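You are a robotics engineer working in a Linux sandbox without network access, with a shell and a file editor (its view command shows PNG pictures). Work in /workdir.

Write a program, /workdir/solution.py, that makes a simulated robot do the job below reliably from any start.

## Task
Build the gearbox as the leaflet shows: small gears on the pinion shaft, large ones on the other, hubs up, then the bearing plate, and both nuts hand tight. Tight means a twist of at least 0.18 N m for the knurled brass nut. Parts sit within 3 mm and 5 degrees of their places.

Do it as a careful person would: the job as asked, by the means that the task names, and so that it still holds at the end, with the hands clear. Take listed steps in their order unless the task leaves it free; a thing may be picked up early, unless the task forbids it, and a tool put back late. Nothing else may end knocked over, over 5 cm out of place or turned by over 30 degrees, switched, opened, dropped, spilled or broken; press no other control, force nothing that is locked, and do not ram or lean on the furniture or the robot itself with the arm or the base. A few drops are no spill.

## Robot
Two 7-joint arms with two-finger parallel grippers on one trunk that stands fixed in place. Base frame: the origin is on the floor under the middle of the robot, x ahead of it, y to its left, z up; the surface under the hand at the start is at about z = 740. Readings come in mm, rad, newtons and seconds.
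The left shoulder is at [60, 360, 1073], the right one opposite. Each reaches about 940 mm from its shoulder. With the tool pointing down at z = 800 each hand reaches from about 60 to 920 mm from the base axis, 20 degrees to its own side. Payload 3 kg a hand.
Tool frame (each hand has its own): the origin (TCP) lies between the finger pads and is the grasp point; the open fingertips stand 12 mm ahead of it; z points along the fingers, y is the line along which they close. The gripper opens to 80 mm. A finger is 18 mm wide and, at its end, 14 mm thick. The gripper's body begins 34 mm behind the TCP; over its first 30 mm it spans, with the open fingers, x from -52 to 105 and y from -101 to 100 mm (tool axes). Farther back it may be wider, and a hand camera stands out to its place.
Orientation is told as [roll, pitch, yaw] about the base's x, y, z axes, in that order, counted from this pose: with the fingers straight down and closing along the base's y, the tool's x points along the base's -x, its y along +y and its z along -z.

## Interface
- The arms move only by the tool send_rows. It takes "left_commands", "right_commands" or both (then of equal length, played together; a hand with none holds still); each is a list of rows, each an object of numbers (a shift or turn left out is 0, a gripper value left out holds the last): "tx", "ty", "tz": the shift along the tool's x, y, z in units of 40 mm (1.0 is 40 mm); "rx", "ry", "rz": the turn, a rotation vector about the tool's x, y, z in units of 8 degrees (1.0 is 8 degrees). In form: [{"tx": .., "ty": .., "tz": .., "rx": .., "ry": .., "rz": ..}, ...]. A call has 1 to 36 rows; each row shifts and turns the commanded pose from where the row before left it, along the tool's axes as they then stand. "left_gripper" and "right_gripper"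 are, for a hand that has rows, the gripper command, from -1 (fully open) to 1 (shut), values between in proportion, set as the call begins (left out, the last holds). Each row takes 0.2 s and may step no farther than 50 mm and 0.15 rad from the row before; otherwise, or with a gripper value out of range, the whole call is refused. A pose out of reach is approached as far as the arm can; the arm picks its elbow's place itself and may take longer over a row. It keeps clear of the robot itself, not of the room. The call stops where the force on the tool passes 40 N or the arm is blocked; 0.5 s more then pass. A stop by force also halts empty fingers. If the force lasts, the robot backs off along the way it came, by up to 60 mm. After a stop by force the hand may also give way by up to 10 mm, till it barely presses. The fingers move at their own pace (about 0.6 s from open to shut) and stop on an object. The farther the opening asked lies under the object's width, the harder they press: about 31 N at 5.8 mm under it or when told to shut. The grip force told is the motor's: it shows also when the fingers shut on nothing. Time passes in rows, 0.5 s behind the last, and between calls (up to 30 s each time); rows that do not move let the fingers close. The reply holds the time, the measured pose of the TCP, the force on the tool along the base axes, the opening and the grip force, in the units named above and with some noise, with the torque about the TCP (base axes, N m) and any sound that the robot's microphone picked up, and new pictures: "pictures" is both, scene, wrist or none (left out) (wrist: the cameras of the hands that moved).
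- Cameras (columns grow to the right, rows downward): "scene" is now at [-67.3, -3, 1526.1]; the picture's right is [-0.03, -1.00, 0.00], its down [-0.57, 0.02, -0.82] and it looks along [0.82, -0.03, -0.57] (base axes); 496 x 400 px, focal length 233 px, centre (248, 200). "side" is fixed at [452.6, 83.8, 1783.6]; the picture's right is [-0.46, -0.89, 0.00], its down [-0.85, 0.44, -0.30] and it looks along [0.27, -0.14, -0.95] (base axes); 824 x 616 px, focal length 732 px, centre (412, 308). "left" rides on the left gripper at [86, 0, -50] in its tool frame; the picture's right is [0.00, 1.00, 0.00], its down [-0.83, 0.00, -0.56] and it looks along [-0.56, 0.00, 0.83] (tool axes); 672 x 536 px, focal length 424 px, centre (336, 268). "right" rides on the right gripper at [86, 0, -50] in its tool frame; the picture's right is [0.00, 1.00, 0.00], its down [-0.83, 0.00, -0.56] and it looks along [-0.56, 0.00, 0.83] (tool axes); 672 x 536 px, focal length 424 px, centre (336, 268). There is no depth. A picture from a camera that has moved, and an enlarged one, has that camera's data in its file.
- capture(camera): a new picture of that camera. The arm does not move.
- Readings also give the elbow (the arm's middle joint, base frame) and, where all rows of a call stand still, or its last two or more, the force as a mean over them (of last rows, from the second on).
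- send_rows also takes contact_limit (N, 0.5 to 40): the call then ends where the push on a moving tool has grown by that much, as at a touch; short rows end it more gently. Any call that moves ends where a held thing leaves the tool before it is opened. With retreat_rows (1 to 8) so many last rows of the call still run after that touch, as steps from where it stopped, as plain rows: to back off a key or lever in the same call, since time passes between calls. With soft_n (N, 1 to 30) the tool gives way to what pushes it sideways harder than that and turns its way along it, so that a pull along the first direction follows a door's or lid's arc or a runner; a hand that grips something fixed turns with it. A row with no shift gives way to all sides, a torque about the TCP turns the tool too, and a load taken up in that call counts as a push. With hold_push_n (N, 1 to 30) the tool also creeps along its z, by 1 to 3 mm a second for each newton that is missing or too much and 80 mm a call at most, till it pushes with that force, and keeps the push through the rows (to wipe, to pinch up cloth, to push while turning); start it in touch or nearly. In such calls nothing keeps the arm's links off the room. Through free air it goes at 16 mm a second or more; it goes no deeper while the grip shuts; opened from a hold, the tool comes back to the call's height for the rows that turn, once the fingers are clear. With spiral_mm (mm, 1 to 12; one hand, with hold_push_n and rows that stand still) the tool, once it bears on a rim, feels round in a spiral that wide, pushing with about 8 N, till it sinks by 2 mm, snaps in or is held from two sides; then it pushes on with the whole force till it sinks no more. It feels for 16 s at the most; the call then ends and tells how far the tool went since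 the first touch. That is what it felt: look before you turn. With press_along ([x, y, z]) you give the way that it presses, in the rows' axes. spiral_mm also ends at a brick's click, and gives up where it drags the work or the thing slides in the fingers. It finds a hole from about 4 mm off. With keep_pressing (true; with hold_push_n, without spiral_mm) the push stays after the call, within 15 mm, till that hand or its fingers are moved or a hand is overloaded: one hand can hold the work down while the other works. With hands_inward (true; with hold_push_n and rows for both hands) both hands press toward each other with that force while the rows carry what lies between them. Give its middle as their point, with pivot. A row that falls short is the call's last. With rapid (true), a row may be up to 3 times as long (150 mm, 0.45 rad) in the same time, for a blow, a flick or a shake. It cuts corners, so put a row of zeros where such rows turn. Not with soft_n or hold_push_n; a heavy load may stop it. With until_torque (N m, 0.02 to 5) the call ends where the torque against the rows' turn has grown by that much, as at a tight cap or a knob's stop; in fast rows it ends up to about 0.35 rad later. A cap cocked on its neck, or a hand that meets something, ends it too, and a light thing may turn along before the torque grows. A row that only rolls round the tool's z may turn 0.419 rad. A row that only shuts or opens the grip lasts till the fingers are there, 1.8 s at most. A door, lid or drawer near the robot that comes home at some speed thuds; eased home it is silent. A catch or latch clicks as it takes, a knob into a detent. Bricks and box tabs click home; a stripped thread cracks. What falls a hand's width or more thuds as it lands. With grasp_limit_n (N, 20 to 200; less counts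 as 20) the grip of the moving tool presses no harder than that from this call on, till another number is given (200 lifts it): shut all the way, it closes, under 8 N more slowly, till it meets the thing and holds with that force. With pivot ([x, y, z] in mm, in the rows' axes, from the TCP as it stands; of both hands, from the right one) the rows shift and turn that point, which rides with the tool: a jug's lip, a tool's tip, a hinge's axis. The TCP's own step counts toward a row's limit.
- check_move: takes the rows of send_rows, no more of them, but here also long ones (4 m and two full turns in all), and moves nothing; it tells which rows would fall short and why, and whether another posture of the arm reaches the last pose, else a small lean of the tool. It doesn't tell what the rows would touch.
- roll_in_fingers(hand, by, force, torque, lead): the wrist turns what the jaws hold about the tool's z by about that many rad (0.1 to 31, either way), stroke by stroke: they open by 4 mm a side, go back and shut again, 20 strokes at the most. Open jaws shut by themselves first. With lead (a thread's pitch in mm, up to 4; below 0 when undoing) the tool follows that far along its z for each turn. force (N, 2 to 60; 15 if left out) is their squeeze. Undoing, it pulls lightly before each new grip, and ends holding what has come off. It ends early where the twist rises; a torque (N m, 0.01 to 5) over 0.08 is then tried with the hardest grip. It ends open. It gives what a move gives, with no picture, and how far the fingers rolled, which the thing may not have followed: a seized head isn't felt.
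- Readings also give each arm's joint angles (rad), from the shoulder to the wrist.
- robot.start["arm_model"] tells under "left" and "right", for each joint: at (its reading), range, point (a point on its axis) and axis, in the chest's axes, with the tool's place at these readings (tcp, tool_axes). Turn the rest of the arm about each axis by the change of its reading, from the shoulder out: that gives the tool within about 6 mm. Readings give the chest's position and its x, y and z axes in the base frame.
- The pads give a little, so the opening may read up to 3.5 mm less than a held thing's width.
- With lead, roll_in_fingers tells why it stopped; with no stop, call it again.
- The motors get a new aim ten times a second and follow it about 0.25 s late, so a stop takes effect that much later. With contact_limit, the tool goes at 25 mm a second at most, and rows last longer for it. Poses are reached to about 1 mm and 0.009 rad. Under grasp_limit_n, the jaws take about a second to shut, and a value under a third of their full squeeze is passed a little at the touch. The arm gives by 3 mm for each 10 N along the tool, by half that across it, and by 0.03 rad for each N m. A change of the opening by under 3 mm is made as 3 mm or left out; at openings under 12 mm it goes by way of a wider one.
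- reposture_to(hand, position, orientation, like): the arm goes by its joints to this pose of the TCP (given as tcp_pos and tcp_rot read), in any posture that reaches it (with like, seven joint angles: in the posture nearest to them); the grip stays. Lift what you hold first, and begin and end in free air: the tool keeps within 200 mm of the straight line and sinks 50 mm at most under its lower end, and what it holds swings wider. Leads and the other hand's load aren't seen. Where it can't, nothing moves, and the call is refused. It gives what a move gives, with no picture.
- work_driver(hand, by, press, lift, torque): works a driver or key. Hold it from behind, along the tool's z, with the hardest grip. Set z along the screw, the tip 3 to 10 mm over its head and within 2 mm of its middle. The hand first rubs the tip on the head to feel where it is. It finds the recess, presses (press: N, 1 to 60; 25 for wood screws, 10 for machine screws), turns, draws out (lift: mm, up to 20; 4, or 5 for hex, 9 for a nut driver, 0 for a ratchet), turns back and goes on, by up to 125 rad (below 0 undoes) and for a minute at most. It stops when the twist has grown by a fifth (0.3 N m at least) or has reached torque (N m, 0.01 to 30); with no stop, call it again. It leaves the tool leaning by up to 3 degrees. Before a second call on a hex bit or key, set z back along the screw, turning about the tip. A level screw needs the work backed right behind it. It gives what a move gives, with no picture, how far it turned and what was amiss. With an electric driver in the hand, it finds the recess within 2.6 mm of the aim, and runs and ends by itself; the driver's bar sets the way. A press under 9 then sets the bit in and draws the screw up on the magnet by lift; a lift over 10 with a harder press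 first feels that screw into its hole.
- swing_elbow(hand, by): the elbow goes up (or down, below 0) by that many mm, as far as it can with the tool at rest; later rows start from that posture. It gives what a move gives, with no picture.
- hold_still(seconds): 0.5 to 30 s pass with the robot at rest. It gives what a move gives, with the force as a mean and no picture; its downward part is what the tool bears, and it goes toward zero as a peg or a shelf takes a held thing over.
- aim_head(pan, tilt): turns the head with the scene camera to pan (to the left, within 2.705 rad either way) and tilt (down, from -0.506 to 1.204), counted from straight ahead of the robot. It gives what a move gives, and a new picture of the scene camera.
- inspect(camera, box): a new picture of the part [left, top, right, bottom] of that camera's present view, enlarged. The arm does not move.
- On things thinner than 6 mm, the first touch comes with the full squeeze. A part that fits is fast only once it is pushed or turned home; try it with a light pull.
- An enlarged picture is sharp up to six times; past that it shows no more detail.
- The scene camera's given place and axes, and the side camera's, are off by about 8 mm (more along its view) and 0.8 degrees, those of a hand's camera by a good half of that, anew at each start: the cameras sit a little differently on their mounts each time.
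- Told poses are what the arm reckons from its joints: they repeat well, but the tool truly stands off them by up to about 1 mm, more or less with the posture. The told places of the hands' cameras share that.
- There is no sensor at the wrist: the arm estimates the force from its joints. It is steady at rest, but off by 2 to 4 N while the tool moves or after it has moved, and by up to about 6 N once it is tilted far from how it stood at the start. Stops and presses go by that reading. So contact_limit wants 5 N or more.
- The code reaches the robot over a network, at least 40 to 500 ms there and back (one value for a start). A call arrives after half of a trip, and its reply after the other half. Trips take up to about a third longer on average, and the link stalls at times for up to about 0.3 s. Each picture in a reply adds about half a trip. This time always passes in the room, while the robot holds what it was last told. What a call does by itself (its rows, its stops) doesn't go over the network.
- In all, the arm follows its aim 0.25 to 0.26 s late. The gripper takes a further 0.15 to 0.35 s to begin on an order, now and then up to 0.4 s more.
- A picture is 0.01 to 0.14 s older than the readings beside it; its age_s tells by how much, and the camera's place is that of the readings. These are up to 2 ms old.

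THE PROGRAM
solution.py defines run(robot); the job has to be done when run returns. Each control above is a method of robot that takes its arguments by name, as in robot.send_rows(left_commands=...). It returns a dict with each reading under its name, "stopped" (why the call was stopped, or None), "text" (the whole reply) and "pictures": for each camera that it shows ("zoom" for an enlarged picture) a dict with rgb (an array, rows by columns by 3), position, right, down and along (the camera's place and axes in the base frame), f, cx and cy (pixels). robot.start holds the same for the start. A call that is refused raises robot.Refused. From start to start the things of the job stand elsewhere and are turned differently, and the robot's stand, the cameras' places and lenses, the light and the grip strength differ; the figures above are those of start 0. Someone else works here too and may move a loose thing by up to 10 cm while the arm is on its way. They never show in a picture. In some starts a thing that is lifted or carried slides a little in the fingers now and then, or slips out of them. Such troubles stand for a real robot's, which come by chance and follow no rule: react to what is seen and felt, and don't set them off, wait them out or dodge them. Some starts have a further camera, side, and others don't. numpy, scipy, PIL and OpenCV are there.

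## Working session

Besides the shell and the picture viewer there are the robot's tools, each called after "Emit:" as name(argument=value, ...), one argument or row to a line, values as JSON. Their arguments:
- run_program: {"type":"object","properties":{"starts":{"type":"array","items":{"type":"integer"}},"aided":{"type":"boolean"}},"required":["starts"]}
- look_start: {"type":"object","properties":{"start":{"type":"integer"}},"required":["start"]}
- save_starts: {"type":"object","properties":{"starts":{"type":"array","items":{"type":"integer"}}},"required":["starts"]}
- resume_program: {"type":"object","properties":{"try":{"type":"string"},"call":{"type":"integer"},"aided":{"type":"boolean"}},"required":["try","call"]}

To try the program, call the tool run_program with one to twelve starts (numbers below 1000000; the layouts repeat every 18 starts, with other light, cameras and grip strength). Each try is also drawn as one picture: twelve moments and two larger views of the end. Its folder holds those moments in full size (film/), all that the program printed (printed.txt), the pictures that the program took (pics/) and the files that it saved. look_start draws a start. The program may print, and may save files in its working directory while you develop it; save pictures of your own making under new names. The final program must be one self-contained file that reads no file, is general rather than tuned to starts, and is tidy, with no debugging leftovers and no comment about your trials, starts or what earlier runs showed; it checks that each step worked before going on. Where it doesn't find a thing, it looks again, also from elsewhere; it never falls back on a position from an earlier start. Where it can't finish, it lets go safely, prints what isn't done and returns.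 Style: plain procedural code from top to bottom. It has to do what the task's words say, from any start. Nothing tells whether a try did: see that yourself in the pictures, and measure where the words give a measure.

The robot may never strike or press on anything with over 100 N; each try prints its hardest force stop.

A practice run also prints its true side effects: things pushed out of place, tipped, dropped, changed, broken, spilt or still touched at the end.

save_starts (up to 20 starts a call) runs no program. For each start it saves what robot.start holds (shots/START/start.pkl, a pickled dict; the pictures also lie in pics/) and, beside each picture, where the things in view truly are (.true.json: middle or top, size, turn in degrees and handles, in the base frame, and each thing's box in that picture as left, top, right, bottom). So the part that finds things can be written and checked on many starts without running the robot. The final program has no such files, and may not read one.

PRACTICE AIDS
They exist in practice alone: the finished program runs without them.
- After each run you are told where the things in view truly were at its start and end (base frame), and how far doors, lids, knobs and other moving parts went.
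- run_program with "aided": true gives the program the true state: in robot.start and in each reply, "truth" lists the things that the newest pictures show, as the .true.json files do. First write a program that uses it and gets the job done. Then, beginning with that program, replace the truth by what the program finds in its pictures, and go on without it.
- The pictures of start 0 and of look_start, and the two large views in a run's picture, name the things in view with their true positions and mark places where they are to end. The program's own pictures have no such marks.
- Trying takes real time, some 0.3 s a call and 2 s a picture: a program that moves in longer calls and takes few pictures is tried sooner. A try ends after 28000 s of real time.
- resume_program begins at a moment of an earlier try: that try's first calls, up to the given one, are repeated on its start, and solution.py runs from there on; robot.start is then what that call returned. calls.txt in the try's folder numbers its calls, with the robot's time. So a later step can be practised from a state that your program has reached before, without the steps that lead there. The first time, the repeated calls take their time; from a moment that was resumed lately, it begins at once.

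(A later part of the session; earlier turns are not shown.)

View /workdir/pics/m0.png

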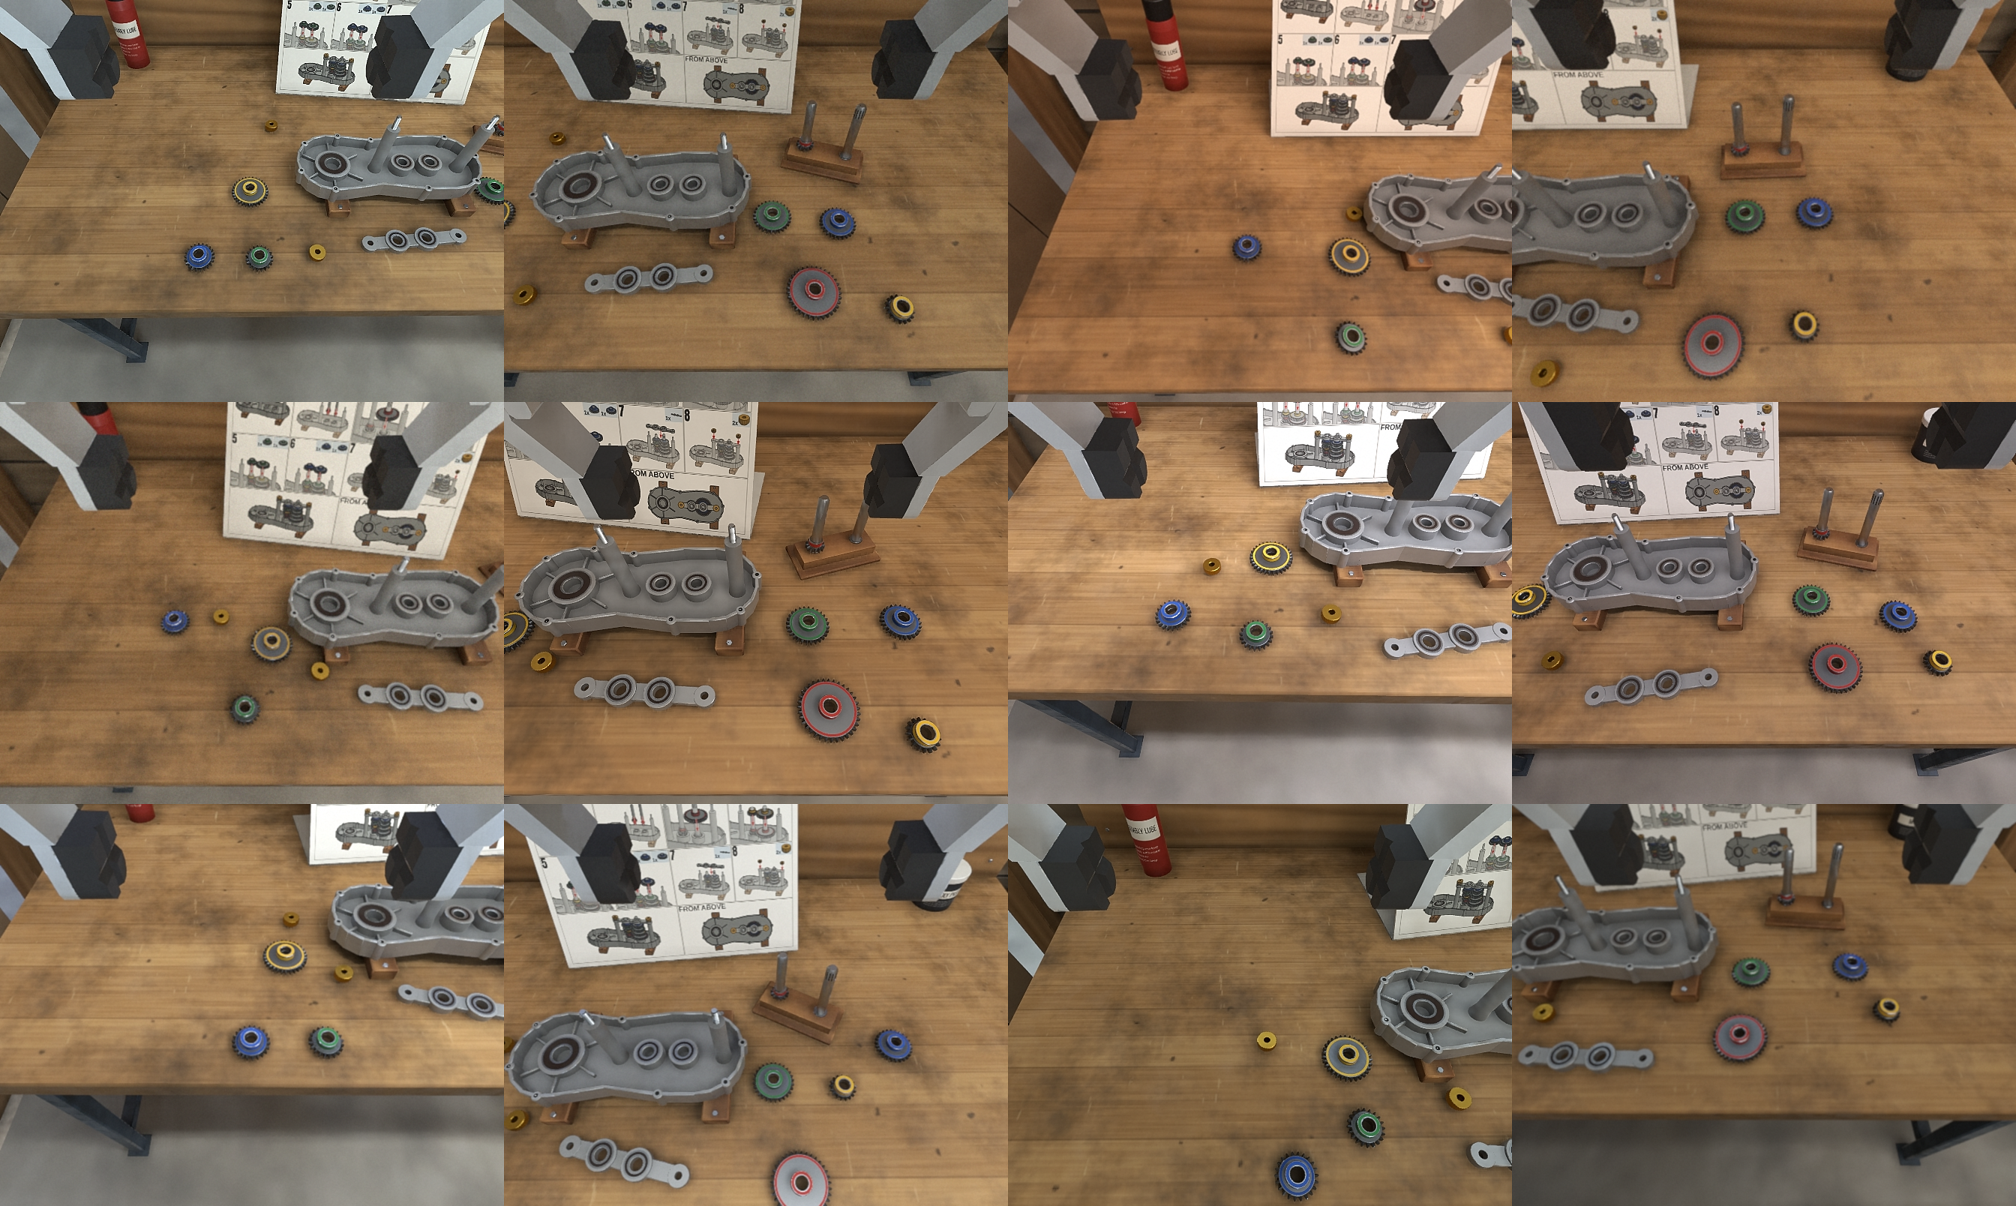

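```bash
cd /workdir; cat > lib0.py <<'E'
import numpy as np, pickle, time
from scipy.spatial.transform import Rotation as Rot
from PIL import Image
R0=np.diag([-1.,1.,-1.])
S={}
def rmat(rpy): return Rot.from_euler('xyz',rpy).as_matrix()@R0
def pose(h,r=None):
    r=r or S['r']
    return np.array(r[h+'_tcp_pos'],float), rmat(r[h+'_tcp_rot'])
def rows_to(p,R,p1,R1,step=45,turn=0.13):
    rv=Rot.from_matrix(R.T@R1).as_rotvec()
    n=max(1,int(np.ceil(max(np.linalg.norm(p1-p)/step,np.linalg.norm(rv)/turn))))
    out=[];Rk=R
    for i in range(n):
        t=Rk.T@((p1-p)/n)/40; w=np.degrees(rv/n)/8
        out.append(dict(tx=t[0],ty=t[1],tz=t[2],rx=w[0],ry=w[1],rz=w[2]))
        Rk=Rk@Rot.from_rotvec(rv/n).as_matrix()
    return [{k:float(v) for k,v in o.items()} for o in out]
def go(robot,h,p1,rpy=(0,0,0),step=45,grip=None,**kw):
    p,R=pose(h)
    rows=rows_to(p,R,np.array(p1,float),rmat(rpy),step)
    while rows:
        a={h+'_commands':rows[:36]}
        if grip is not None: a[h+'_gripper']=grip
        r=robot.send_rows(**a,**kw); S['r']=r; rows=rows[36:]
    print('go',h,np.round(p1,1),np.round(rpy,3),'->',r[h+'_tcp_pos'],r[h+'_tcp_rot'],r[h+'_ft_force'],r['stopped'],'t',r['time_s'])
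    return r
def keep(name,pic):
    pickle.dump(pic,open(name+'.pkl','wb')); Image.fromarray(pic['rgb']).save(name+'.png')
E
cat lib0.py > solution.py; cat >> solution.py <<'E'
def run(robot):
    S['r']=robot.start
    print(robot.start.get('truth'))
    r=robot.inspect(camera='side',box=[105,0,460,225]); keep('leaf_side',r['pictures']['zoom']); print(r['text'], {k:v for k,v in r['pictures']['zoom'].items() if k!='rgb'}, r['pictures']['zoom']['rgb'].shape)
    r=go(robot,'left',[500,350,1100])
    r=go(robot,'right',[780,-10,1080],(0,-0.25,0),pictures='wrist'); print(r['text']); keep('leaf1',r['pictures']['right'])
    r=go(robot,'right',[800,-10,1080],(0,0.0,0),pictures='wrist'); keep('leaf2',r['pictures']['right'])
    r=go(robot,'right',[740,-10,1000],(0,-0.6,0),pictures='wrist'); keep('leaf3',r['pictures']['right'])
    r=robot.inspect(camera='right',box=[168,0,504,268]); keep('leaf4',r['pictures']['zoom'])
    r=go(robot,'right',[720,-80,950],(0,0,0),pictures='wrist'); keep('hous1',r['pictures']['right'])
    r=go(robot,'right',[780,-300,950],(0,0,0),pictures='wrist'); keep('shaft1',r['pictures']['right'])
    r=go(robot,'right',[610,-265,830],(0,0,0),pictures='wrist'); keep('red1',r['pictures']['right'])
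    r=go(robot,'right',[610,-265,1000],(0,0,0))
E
```

```text
(no output)
```

Emit:
run_program(
  starts=[0],
  aided=true,
)

```text
start 0: the program ran to its end; ended at 16 s after 10 calls; force stops 0; side effects: none; picture: runs/003_start0/film.png
truly, at the start (base frame, mm): pinion shaft middle [855.0, -272.0, 804.0], turned -106.0 degrees; splined shaft middle [836.0, -339.0, 809.0], turned -106.0 degrees; large red marked gear middle [610.0, -265.0, 749.0], turned -63.0 degrees; large yellow marked gear middle [729.0, 220.0, 749.0], turned -114.0 degrees; small yellow marked gear middle [588.0, -374.0, 749.0], turned 106.0 degrees; large green marked gear middle [729.0, -214.0, 749.0], turned -147.0 degrees; small green marked gear middle [599.0, 206.0, 749.0], turned 134.0 degrees; large blue marked gear middle [717.0, -313.0, 749.0], turned -157.0 degrees; small blue marked gear middle [602.0, 299.0, 749.0], turned 171.0 degrees; bearing plate middle [629.0, -44.0, 746.0], turned -85.0 degrees; knurled brass nut middle [606.0, 116.0, 747.0], turned -13.0 degrees; knurled brass nut middle [895.0, 175.0, 747.0], turned -5.0 degrees
truly, at the end (base frame, mm): pinion shaft middle [855.0, -272.0, 804.0], turned -106.0 degrees; splined shaft middle [836.0, -339.0, 809.0], turned -106.0 degrees; large red marked gear middle [610.0, -265.0, 749.0], turned -63.0 degrees; large yellow marked gear middle [729.0, 220.0, 749.0], turned -114.0 degrees; small yellow marked gear middle [588.0, -374.0, 749.0], turned 106.0 degrees; large green marked gear middle [729.0, -214.0, 749.0], turned -147.0 degrees; small green marked gear middle [599.0, 206.0, 749.0], turned 134.0 degrees; large blue marked gear middle [717.0, -313.0, 749.0], turned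 -157.0 degrees; small blue marked gear middle [602.0, 299.0, 749.0], turned 171.0 degrees; bearing plate middle [629.0, -44.0, 746.0], turned -85.0 degrees; knurled brass nut middle [606.0, 116.0, 747.0], turned -13.0 degrees; knurled brass nut middle [895.0, 175.0, 747.0], turned -5.0 degrees; shaft block middle [845.0, -306.0, 752.0], turned -106.0 degrees
 'tilt': 0, 'foot_top_z': [740.0, 758.0]}, {'name': 'bearing plate', 'centre': [629.0, -44.0, 746.0], 'size': [172.0, 38.0, 12.0], 'yaw': -85.0, 'tilt': 0, 'foot_top_z': [740.0, 752.0]}, {'name': 'knurled brass nut', 'centre': [606.0, 116.0, 747.0], 'size': [26.0, 26.0, 14.0], 'yaw': -13.0, 'tilt': 0, 'foot_top_z': [740.0, 754.0]}, {'name': 'knurled brass nut', 'centre': [895.0, 175.0, 747.0], 'size': [26.0, 26.0, 14.0], 'yaw': -5.0, 'tilt': 0, 'foot_top_z': [740.0, 754.0]}]
2.32 times; it has an f, cx and cy of its own {'position': array([ 452.6,   83.8, 1783.6]), 'right': array([-0.463 , -0.8864,  0.    ]), 'down': array([-0.8451,  0.4414, -0.3016]), 'along': array([ 0.2673, -0.1396, -0.9534]), 'f': 1699.1, 'cx': 712.6, 'cy': 714.9, 'age_s': 0.054} (616, 824, 3)
go left [ 500  350 1100] [0 0 0] -> [500.2, 350.6, 1100.0] [-0.003, 0.0, -0.002] [-0.5, -1.0, 1.3] None t 1.9
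go right [ 780  -10 1080] [ 0.   -0.25  0.  ] -> [779.3, -9.2, 1081.0] [0.004, -0.251, -0.005] [0.6, 0.3, 1.8] None t 4.0
time_s: 4.0
left_tcp_pos: [499.9, 350.2, 1100.4]
left_tcp_rot: [0.0, -0.002, 0.0]
left_ft_force: [0.1, -0.6, 1.2]
left_ft_torque: [-0.03, -0.17, -0.06]
left_gripper_width: 80.0
left_finger_force: 0.1
left_joint angles: [0.056, -0.347, -0.03, 2.363, -0.012, 1.124, 0.031]
left_elbow: [29.9, 364.3, 1398.1]
right_tcp_pos: [779.3, -9.2, 1081.0]
right_tcp_rot: [0.004, -0.251, -0.005]
right_ft_force: [0.6, 0.3, 1.8]
right_ft_torque: [0.02, 0.0, -0.07]
right_gripper_width: 80.0
right_finger_force: 0.0
right_joint angles: [0.415, 0.757, 0.108, 0.986, -0.204, 1.183, 0.548]
right_elbow: [310.0, -240.0, 1245.9]
right joints allow a turn about the tool's z of: [1.571, -4.363]
chest position: [-0.4, -0.0, 1072.8]
chest axes: [[1.0, 0.0, 0.0003], [0.0, 1.0, 0.0], [-0.0003, 0.0, 1.0]]
head pan, tilt: [-0.031, 0.607]
go right [ 800  -10 1080] [0. 0. 0.] -> [787.9, -10.3, 1078.8] [-0.002, -0.157, -0.002] [2.3, -1.3, -1.1] None t 5.4
go right [ 740  -10 1000] [ 0.  -0.6  0. ] -> [740.0, -10.5, 1001.1] [0.002, -0.602, -0.004] [3.2, -3.0, 1.5] None t 7.4
go right [720 -80 950] [0 0 0] -> [719.9, -78.8, 949.6] [-0.002, 0.002, 0.011] [1.1, 1.8, 0.0] None t 9.9
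go right [ 780 -300  950] [0 0 0] -> [779.5, -300.6, 950.1] [0.006, 0.0, -0.003] [-0.1, 1.2, -0.3] None t 12.0
go right [ 610 -265  830] [0 0 0] -> [609.4, -266.1, 829.4] [-0.007, -0.007, -0.007] [0.0, -0.5, 0.9] None t 14.0
go right [ 610 -265 1000] [0 0 0] -> [611.7, -265.5, 999.1] [0.004, 0.005, 0.002] [1.4, -2.1, -1.1] None t 15.7
```

```bash
cd /workdir; ls -R runs/003_start0 | head -60; cat runs/003_start0/calls.txt
```

```text
runs/003_start0:
calls.txt
film
film.png
hous1.pkl
hous1.png
leaf1.pkl
leaf1.png
leaf2.pkl
leaf2.png
leaf3.pkl
leaf3.png
leaf4.pkl
leaf4.png
leaf_side.pkl
leaf_side.png
pics
printed.txt
red1.pkl
red1.png
shaft1.pkl
shaft1.png
solution.py

runs/003_start0/film:
00_0s.png
01_0s.png
02_5s.png
03_5s.png
04_5s.png
05_5s.png
06_12s.png
07_12s.png
08_12s.png
09_12s.png
10_16s.png
11_16s.png

runs/003_start0/pics:
000_left.json
000_left.png
000_right.json
000_right.png
000_scene.json
000_scene.png
000_side.json
000_side.png
001_zoom.json
001_zoom.png
003_right.json
003_right.png
004_right.json
004_right.png
006_right.json
006_right.png
007_zoom.json
007_zoom.png
008_right.json
008_right.png
009_right.json
1 0.1 s inspect
2 1.9 s send_rows
3 4.0 s send_rows
4 5.4 s send_rows
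5 7.4 s send_rows
6 8.0 s inspect
7 9.9 s send_rows
8 12.0 s send_rows
9 14.0 s send_rows
10 15.7 s send_rows
```

```bash
cd /workdir; python3 - <<'E'
from PIL import Image
d='runs/003_start0/'
W=Image.new('RGB',(672*3,536*2))
for i,n in enumerate(['leaf1','leaf3','leaf4','hous1','shaft1','red1']):
    W.paste(Image.open(d+n+'.png').rotate(180),((i%3)*672,(i//3)*536))
W.save('pics/a.png')
E
```

```text
(no output)
```

View /workdir/pics/a.png

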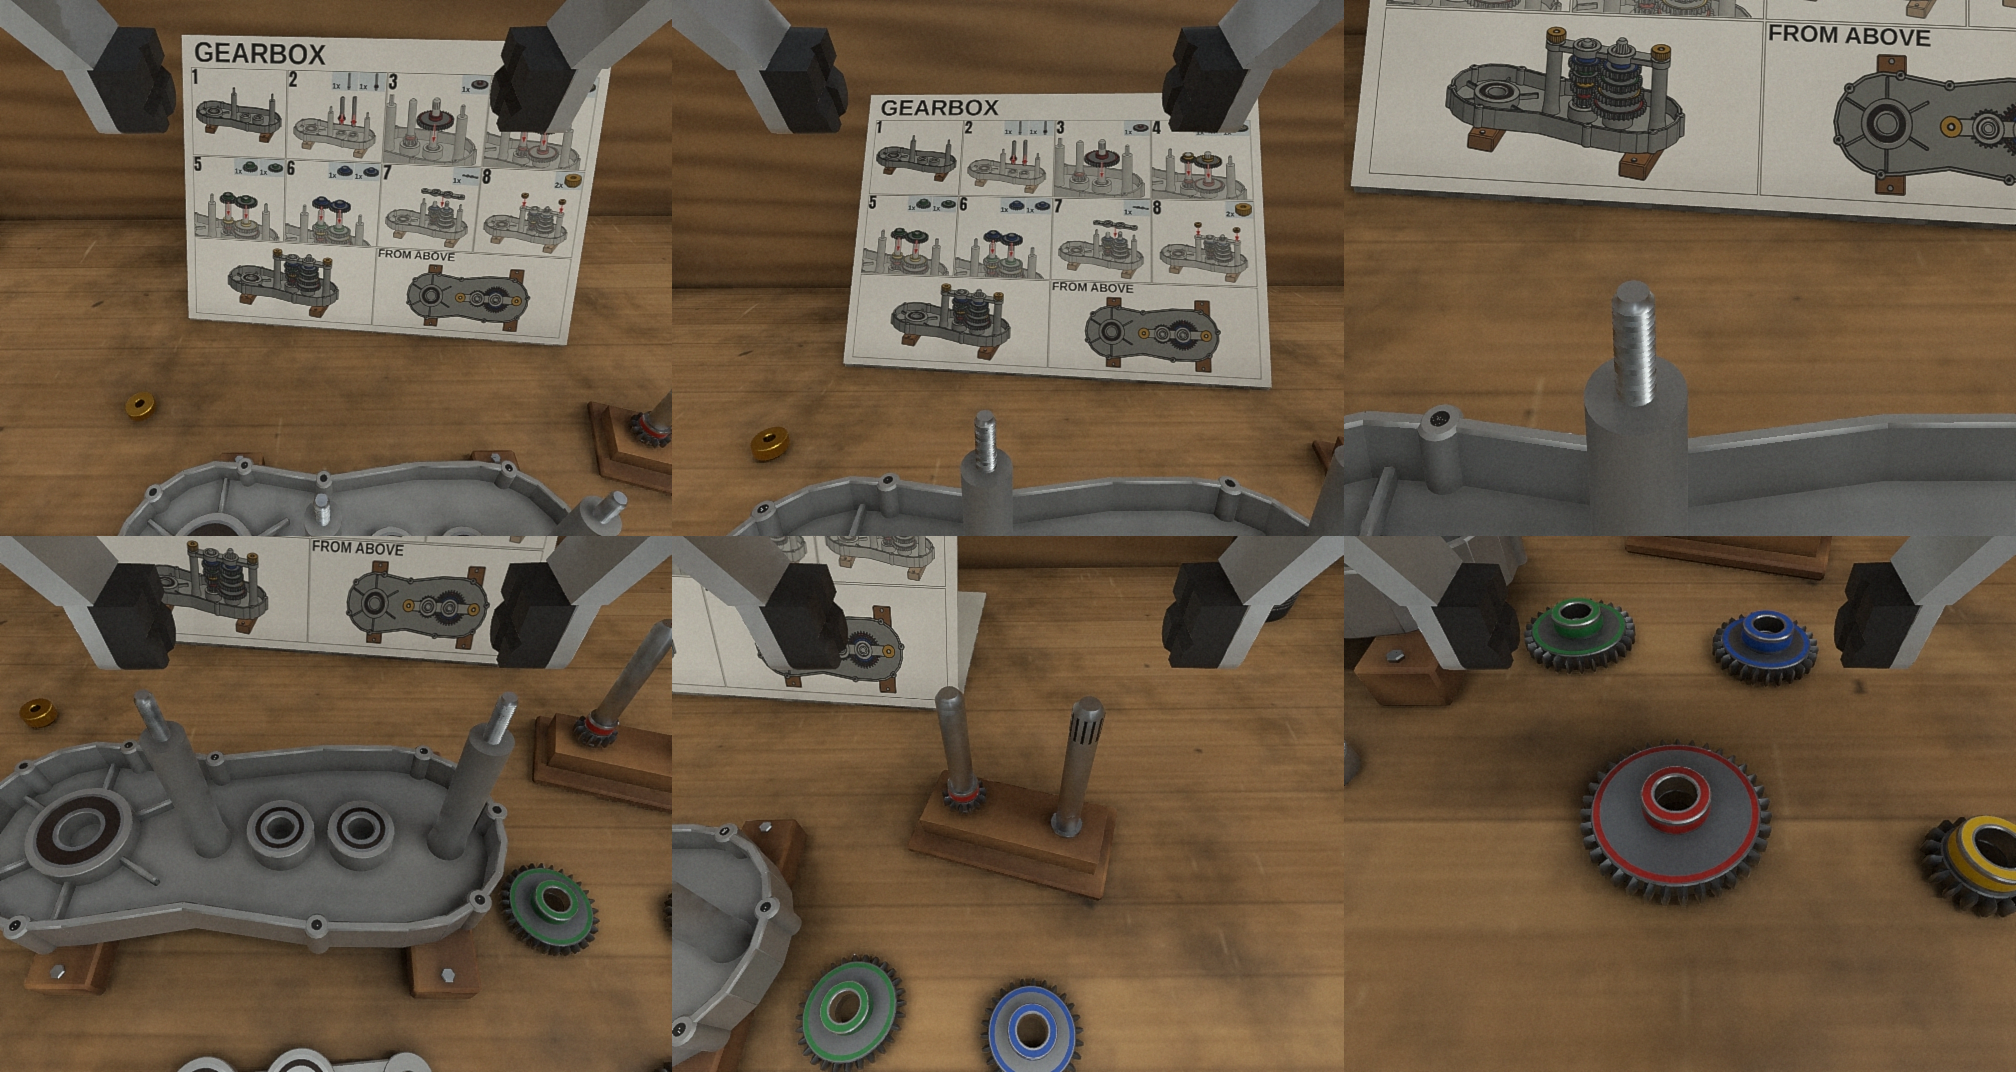

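View /workdir/runs/003_start0/film.png

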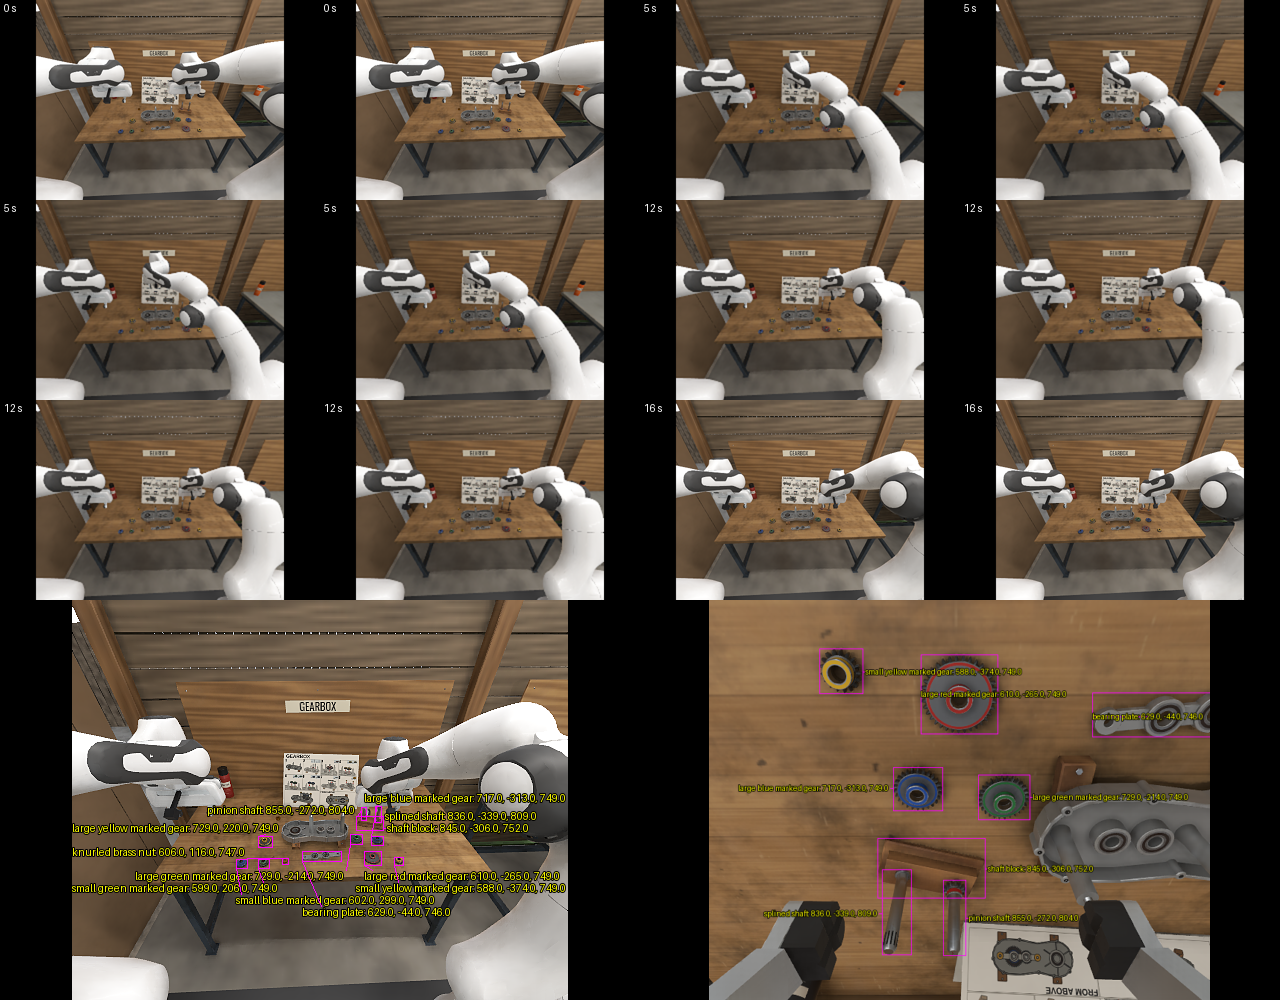

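```bash
cd /workdir; cat lib0.py > solution.py; cat >> solution.py <<'E'
def still(robot,h,n=2,**kw):
    r=robot.send_rows(**{h+'_commands':[dict(tx=0)]*n},**kw); S['r']=r
    print('  still',r[h+'_tcp_pos'],r[h+'_tcp_rot'],r[h+'_ft_force'],r[h+'_gripper_width'],r['time_s'])
    return r
def snap(robot,h,name):
    still(robot,h);r=robot.capture(camera=h); p=r['pictures'][h]; p['tcp']=pose(h); keep(name,p); print(name,list(r.keys()))
def run(robot):
    S['r']=robot.start
    r=go(robot,'left',[500,350,1100])
    r=go(robot,'right',[800,-30,1020],(0,-0.6,0),pictures='wrist'); keep('leaf1',r['pictures']['right'])
    still(robot,'right');still(robot,'right');still(robot,'right')
    for i,b in enumerate([[330,330,580,480],[80,330,330,480],[330,230,580,380],[80,230,330,380],[80,100,330,280],[330,100,580,280]]):
        r=robot.inspect(camera='right',box=b); keep('z%d'%i,r['pictures']['zoom'])
    k=0
    for p,rpy in [([720,-80,950],(0,0,0)),([780,-80,930],(0,0,0)),([800,-80,950],(0,0.3,0)),([780,-20,930],(0,0,0)),([780,-150,930],(0,0,0)),([740,-80,930],(0,-0.4,0)),([780,-80,930],(0,0,0.7)),([780,-80,930],(0,0,-0.7)),([680,-80,950],(0,-0.6,0))]:
        go(robot,'right',p,rpy); snap(robot,'right','h%d'%k); k+=1
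    k=0
    for p,rpy in [([780,-300,950],(0,0,0)),([840,-300,920],(0,0,0)),([760,-300,880],(0,-0.6,0)),([740,-300,830],(0,-0.9,0))]:
        go(robot,'right',p,rpy); snap(robot,'right','s%d'%k); k+=1
    go(robot,'right',[650,-100,950])
    k=0
    for p,rpy in [([630,-44,850],(0,0,0)),([690,-44,900],(0,0.3,0)),([600,-44,800],(0,-0.5,0))]:
        go(robot,'right',p,rpy); snap(robot,'right','p%d'%k); k+=1
    r=go(robot,'right',[610,-265,1000],(0,0,0))
    for h in ['left','right']:
        for x in (700,750,800,850,900):
          for y in (-130,-50,50,175):
            p,R=pose(h)
            rows=rows_to(p,R,np.array([x,y,930. if y<100 else 750]),rmat((0,0,0)))
            if (h=='right' and y>100): continue
            print(h,x,y,robot.check_move(**{h+'_commands':rows})['text'][:300].replace('\n',' '))
E
```

```text
(no output)
```

Emit:
run_program(
  starts=[0],
)

```text
start 0: the program ran to its end; ended at 71 s after 96 calls; force stops 0; side effects: none; picture: runs/004_start0/film.png
truly, at the start (base frame, mm): pinion shaft middle [855.0, -272.0, 804.0], turned -106.0 degrees; splined shaft middle [836.0, -339.0, 809.0], turned -106.0 degrees; large red marked gear middle [610.0, -265.0, 749.0], turned -63.0 degrees; large yellow marked gear middle [729.0, 220.0, 749.0], turned -114.0 degrees; small yellow marked gear middle [588.0, -374.0, 749.0], turned 106.0 degrees; large green marked gear middle [729.0, -214.0, 749.0], turned -147.0 degrees; small green marked gear middle [599.0, 206.0, 749.0], turned 134.0 degrees; large blue marked gear middle [717.0, -313.0, 749.0], turned -157.0 degrees; small blue marked gear middle [602.0, 299.0, 749.0], turned 171.0 degrees; bearing plate middle [629.0, -44.0, 746.0], turned -85.0 degrees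; knurled brass nut middle [606.0, 116.0, 747.0], turned -13.0 degrees; knurled brass nut middle [895.0, 175.0, 747.0], turned -5.0 degrees
truly, at the end (base frame, mm): pinion shaft middle [855.0, -272.0, 804.0], turned -106.0 degrees; splined shaft middle [836.0, -339.0, 809.0], turned -106.0 degrees; large red marked gear middle [610.0, -265.0, 749.0], turned -63.0 degrees; large yellow marked gear middle [729.0, 220.0, 749.0], turned -114.0 degrees; small yellow marked gear middle [588.0, -374.0, 749.0], turned 106.0 degrees; large green marked gear middle [729.0, -214.0, 749.0], turned -147.0 degrees; small green marked gear middle [599.0, 206.0, 749.0], turned 134.0 degrees; large blue marked gear middle [717.0, -313.0, 749.0], turned -157.0 degrees; small blue marked gear middle [602.0, 299.0, 749.0], turned 171.0 degrees; bearing plate middle [629.0, -44.0, 746.0], turned -85.0 degrees; knurled brass nut middle [606.0, 116.0, 747.0], turned -13.0 degrees; knurled brass nut middle [895.0, 175.0, 747.0], turned -5.0 degrees; shaft block middle [845.0, -306.0, 752.0], turned -106.0 degrees
short by 7.0 mm and 0.0 rad; no clear posture reaches the last pose from here)
left 850 175 left hand would fall short: row 12 (row 12: the arm is stretched; short by 17.0 mm and 0.0 rad; no clear posture reaches the last pose from here; it does with the tool turned by [0.0, -0.524, 0.0] rad about the base axes)
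left 900 -130 left hand would fall short: row 11, 12, 13, 14, 15 (row 11: the arm is stretched; short by 22.0 mm and 0.0 rad; no clear posture reaches the last pose from here)
left 900 -50 left hand would fall short: row 11, 12, 13, 14 (row 11: the arm is stretched; short by 25.0 mm and 0.0 rad; no clear posture reaches the last pose from here)
left 900 50 left hand would fall short: row 10, 11, 12 (row 10: the arm is stretched; short by 16.0 mm and 0.0 rad; no clear posture reaches the last pose from here)
left 900 175 left hand would fall short: row 12, 13 (row 12: the arm is stretched; short by 31.0 mm and 0.0 rad; no clear posture reaches the last pose from here)
right 700 -130 every row is in reach
right 700 -50 every row is in reach
right 700 50 every row is in reach
right 750 -130 every row is in reach
right 750 -50 every row is in reach
right 750 50 every row is in reach
right 800 -130 every row is in reach
right 800 -50 every row is in reach
right 800 50 right hand would fall short: row 8, 9 (row 8: the arm is stretched; short by 10.0 mm and 0.0 rad; no clear posture reaches the last pose from here)
right 850 -130 right hand would fall short: row 7 (row 7: the arm is stretched; short by 21.0 mm and 0.0 rad; no clear posture reaches the last pose from here; it does with the tool turned by [0.367, -0.367, 0.0] rad about the base axes)
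right 850 -50 right hand would fall short: row 7, 8 (row 7: the arm is stretched; short by 10.0 mm and 0.0 rad; no clear posture reaches the last pose from here)
right 850 50 right hand would fall short: row 7, 8, 9 (row 7: the arm is stretched; short by 12.0 mm and 0.0 rad; no clear posture reaches the last pose from here)
right 900 -130 right hand would fall short: row 7, 8 (row 7: the arm is stretched; short by 31.0 mm and 0.0 rad; no clear posture reaches the last pose from here)
right 900 -50 right hand would fall short: row 7, 8, 9 (row 7: the arm is stretched; short by 19.0 mm and 0.0 rad; no clear posture reaches the last pose from here)
right 900 50 right hand would fall short: row 7, 8, 9, 10 (row 7: the arm is stretched; short by 18.0 mm and 0.0 rad; no clear posture reaches the last pose from here)
```

```bash
cd /workdir; cut -c1-230 runs/004_start0/printed.txt | grep -v "^[hsp][0-9] " | head -70; grep "^h0" runs/004_start0/printed.txt; cat > mont.py <<'E'
import sys
from PIL import Image
def mont(files,out,cols=3,rot=180,sc=1.0):
    ims=[Image.open(f).convert('RGB').rotate(rot) for f in files]
    ims=[i.resize((int(i.width*sc),int(i.height*sc)),Image.LANCZOS) for i in ims]
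    w=max(i.width for i in ims);h=max(i.height for i in ims)
    W=Image.new('RGB',(w*cols,h*((len(ims)+cols-1)//cols)))
    for k,i in enumerate(ims): W.paste(i,((k%cols)*w,(k//cols)*h))
    W.save(out)
if __name__=='__main__':
    mont(sys.argv[4:],'/workdir/pics/a.png',int(sys.argv[1]),int(sys.argv[2]),float(sys.argv[3]))
E
python3 mont.py 3 180 1 runs/004_start0/z?.png
```

```text
go left [ 500  350 1100] [0 0 0] -> [500.0, 350.5, 1099.5] [-0.003, 0.002, -0.002] [0.2, -0.7, 0.1] None t 1.4
go right [ 800  -30 1020] [ 0.  -0.6  0. ] -> [800.5, -30.8, 1019.4] [-0.003, -0.6, -0.002] [2.3, -1.2, 0.6] None t 4.2
  still [799.7, -29.6, 1019.6] [-0.002, -0.6, -0.002] [1.6, -1.5, 0.3] 80.0 6.3
  still [799.7, -29.6, 1019.4] [-0.002, -0.6, -0.002] [1.5, -1.4, 0.3] 80.0 7.4
  still [799.7, -29.6, 1019.5] [-0.002, -0.6, -0.002] [1.5, -1.4, 0.3] 80.0 8.5
go right [720 -80 950] [0 0 0] -> [720.3, -80.1, 950.0] [0.002, 0.0, 0.003] [1.4, -0.5, 0.9] None t 12.5
  still [720.5, -80.3, 949.6] [0.0, 0.002, 0.002] [0.3, -0.4, 0.5] 80.0 13.5
go right [780 -80 930] [0 0 0] -> [780.4, -80.7, 930.4] [0.0, 0.005, 0.002] [1.6, 0.2, 0.4] None t 14.9
  still [780.2, -80.2, 930.5] [0.0, 0.002, 0.002] [0.9, 0.9, 1.4] 80.0 16.0
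go right [800 -80 950] [0.  0.3 0. ] -> [787.4, -79.7, 938.4] [0.006, 0.113, 0.002] [0.5, -0.2, 0.2] None t 17.4
  still [787.4, -80.0, 938.2] [0.006, 0.113, 0.002] [0.6, -0.3, 0.2] 80.0 18.5
go right [780 -20 930] [0 0 0] -> [779.8, -20.2, 929.9] [-0.009, 0.005, 0.0] [0.1, 1.0, -0.1] None t 20.0
  still [780.6, -20.0, 929.5] [-0.007, 0.003, 0.0] [0.0, -0.2, 0.0] 80.0 21.0
go right [ 780 -150  930] [0 0 0] -> [779.0, -149.4, 929.6] [0.004, 0.002, 0.002] [0.0, -0.1, -0.3] None t 22.6
  still [779.0, -149.4, 929.9] [0.0, 0.002, 0.0] [-0.2, -0.1, -0.2] 80.0 23.7
go right [740 -80 930] [ 0.  -0.4  0. ] -> [740.5, -80.0, 930.7] [0.005, -0.405, -0.004] [0.4, -2.1, 2.0] None t 25.6
  still [740.4, -79.9, 930.4] [0.004, -0.403, -0.002] [-0.4, -3.2, 1.6] 80.0 26.6
go right [780 -80 930] [0.  0.  0.7] -> [780.0, -80.3, 930.3] [0.002, -0.002, 0.698] [0.8, 1.4, -1.0] None t 29.2
  still [780.1, -80.4, 930.3] [0.002, -0.002, 0.696] [0.8, 1.4, -1.4] 80.0 30.2
go right [780 -80 930] [ 0.   0.  -0.7] -> [780.0, -80.2, 929.4] [-0.002, 0.002, -0.7] [0.9, 1.4, -0.1] None t 33.5
  still [780.1, -80.2, 929.7] [0.0, 0.0, -0.695] [0.4, 0.9, -0.2] 80.0 34.5
go right [680 -80 950] [ 0.  -0.6  0. ] -> [679.7, -80.3, 950.6] [0.0, -0.604, 0.002] [1.8, -2.1, 1.5] None t 37.1
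  still [680.0, -80.1, 950.3] [0.0, -0.6, -0.002] [2.4, -1.2, 1.0] 80.0 38.2
go right [ 780 -300  950] [0 0 0] -> [779.8, -299.6, 950.4] [-0.005, 0.004, -0.002] [0.3, -0.7, 0.6] None t 40.5
  still [779.7, -299.4, 950.4] [-0.007, 0.002, -0.001] [0.2, 0.1, 0.4] 80.0 41.5
go right [ 840 -300  920] [0 0 0] -> [840.1, -299.8, 920.7] [0.002, 0.002, -0.002] [0.1, -0.5, -0.6] None t 43.0
  still [840.1, -299.7, 920.3] [0.002, 0.0, -0.002] [0.0, 0.6, 0.6] 80.0 44.0
go right [ 760 -300  880] [ 0.  -0.6  0. ] -> [760.2, -300.7, 879.2] [-0.002, -0.6, 0.002] [1.5, -3.4, 3.2] None t 46.2
  still [760.5, -300.6, 879.2] [-0.003, -0.6, 0.003] [1.5, -3.4, 3.1] 80.0 47.3
go right [ 740 -300  830] [ 0.  -0.9  0. ] -> [740.1, -300.4, 830.5] [0.002, -0.909, 0.0] [2.3, -5.7, 2.5] None t 51.2
  still [740.0, -300.2, 830.3] [0.003, -0.906, -0.002] [3.1, -5.4, 1.7] 80.0 52.3
go right [ 650 -100  950] [0 0 0] -> [649.9, -100.4, 950.4] [-0.008, 0.004, 0.0] [1.2, 0.6, 2.1] None t 54.9
go right [630 -44 850] [0 0 0] -> [630.4, -43.1, 851.1] [0.007, -0.002, -0.002] [2.0, 1.1, -0.1] None t 56.2
  still [629.9, -42.8, 851.3] [0.009, -0.002, 0.0] [0.3, 0.1, 0.8] 80.0 57.2
go right [690 -44 900] [0.  0.3 0. ] -> [690.0, -43.8, 899.1] [-0.002, 0.302, 0.0] [0.2, 1.6, 0.4] None t 59.0
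  still [690.2, -43.6, 899.6] [0.0, 0.302, 0.002] [0.7, 1.1, -0.1] 80.0 60.0
go right [600 -44 800] [ 0.  -0.5  0. ] -> [600.9, -44.3, 800.7] [0.002, -0.499, -0.007] [0.4, -2.4, 1.4] None t 62.4
  still [600.2, -44.0, 800.3] [0.0, -0.498, -0.005] [-0.2, -2.2, 0.6] 80.0 63.5
go right [ 610 -265 1000] [0 0 0] -> [610.5, -264.3, 999.6] [-0.002, -0.002, 0.002] [-0.3, -1.7, 2.0] None t 66.7
left 700 -130 left hand would fall short: row 13 (row 13: the arm would meet the other arm; short by 41.0 mm and 0.0 rad; no clear posture reaches the last pose from here; it does with the tool turned by [-0.192, -0.192, 0.0] rad 
left 700 -50 every row is in reach
left 700 50 every row is in reach
left 700 175 every row is in reach
left 750 -130 left hand would fall short: row 12, 13 (row 12: the arm is stretched; short by 7.0 mm and 0.0 rad; no clear posture reaches the last pose from here; it does with the tool turned by [-0.367, -0.367, 0.0] rad about the
left 750 -50 every row is in reach
left 750 50 every row is in reach
left 750 175 every row is in reach
left 800 -130 left hand would fall short: row 12, 13, 14 (row 12: the arm is stretched; short by 15.0 mm and 0.0 rad; no clear posture reaches the last pose from here)
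left 800 -50 left hand would fall short: row 11, 12 (row 11: the arm is stretched; short by 6.0 mm and 0.0 rad; no clear posture reaches the last pose from here)
left 800 50 every row is in reach
left 800 175 every row is in reach
left 850 -130 left hand would fall short: row 11, 12, 13, 14 (row 11: the arm is stretched; short by 15.0 mm and 0.0 rad; no clear posture reaches the last pose from here)
left 850 -50 left hand would fall short: row 11, 12, 13 (row 11: the arm is stretched; short by 15.0 mm and 0.0 rad; no clear posture reaches the last pose from here)
left 850 50 left hand would fall short: row 10, 11 (row 10: the arm is stretched; short by 7.0 mm and 0.0 rad; no clear posture reaches the last pose from here)
left 850 175 left hand would fall short: row 12 (row 12: the arm is stretched; short by 17.0 mm and 0.0 rad; no clear posture reaches the last pose from here; it does with the tool turned by [0.0, -0.524, 0.0] rad about the base a
left 900 -130 left hand would fall short: row 11, 12, 13, 14, 15 (row 11: the arm is stretched; short by 22.0 mm and 0.0 rad; no clear posture reaches the last pose from here)
left 900 -50 left hand would fall short: row 11, 12, 13, 14 (row 11: the arm is stretched; short by 25.0 mm and 0.0 rad; no clear posture reaches the last pose from here)
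left 900 50 left hand would fall short: row 10, 11, 12 (row 10: the arm is stretched; short by 16.0 mm and 0.0 rad; no clear posture reaches the last pose from here)
left 900 175 left hand would fall short: row 12, 13 (row 12: the arm is stretched; short by 31.0 mm and 0.0 rad; no clear posture reaches the last pose from here)
right 700 -130 every row is in reach
right 700 -50 every row is in reach
right 700 50 every row is in reach
right 750 -130 every row is in reach
right 750 -50 every row is in reach
right 750 50 every row is in reach
right 800 -130 every row is in reach
right 800 -50 every row is in reach
right 800 50 right hand would fall short: row 8, 9 (row 8: the arm is stretched; short by 10.0 mm and 0.0 rad; no clear posture reaches the last pose from here)
right 850 -130 right hand would fall short: row 7 (row 7: the arm is stretched; short by 21.0 mm and 0.0 rad; no clear posture reaches the last pose from here; it does with the tool turned by [0.367, -0.367, 0.0] rad about the bas
right 850 -50 right hand would fall short: row 7, 8 (row 7: the arm is stretched; short by 10.0 mm and 0.0 rad; no clear posture reaches the last pose from here)
h0 ['stopped', 'text', 'taken', 'pictures']
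```

View /workdir/pics/a.png

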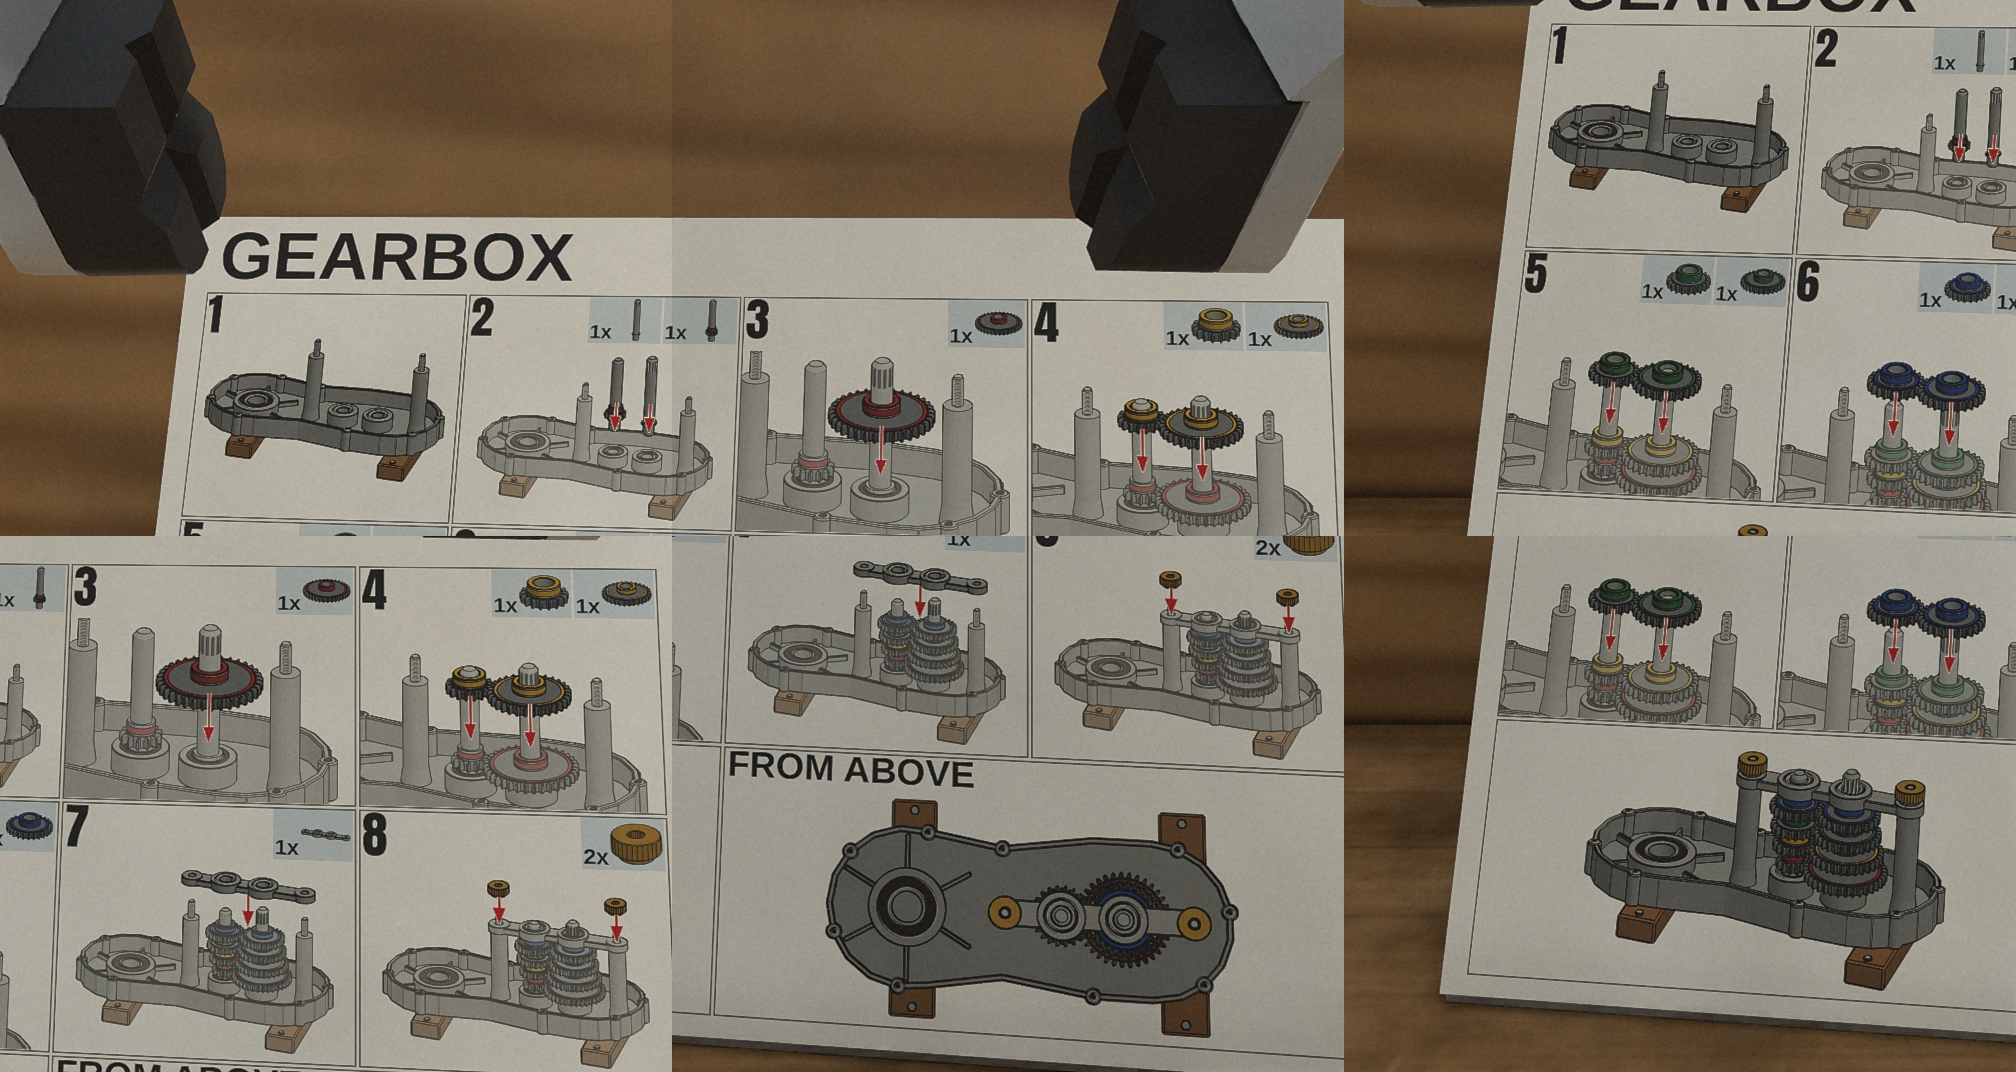

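```bash
cd /workdir; python3 mont.py 3 0 1 runs/004_start0/h?.png; cp pics/a.png pics/b.png;  python3 mont.py 3 0 1 runs/004_start0/s[123].png runs/004_start0/p?.png
```

```text
(no output)
```

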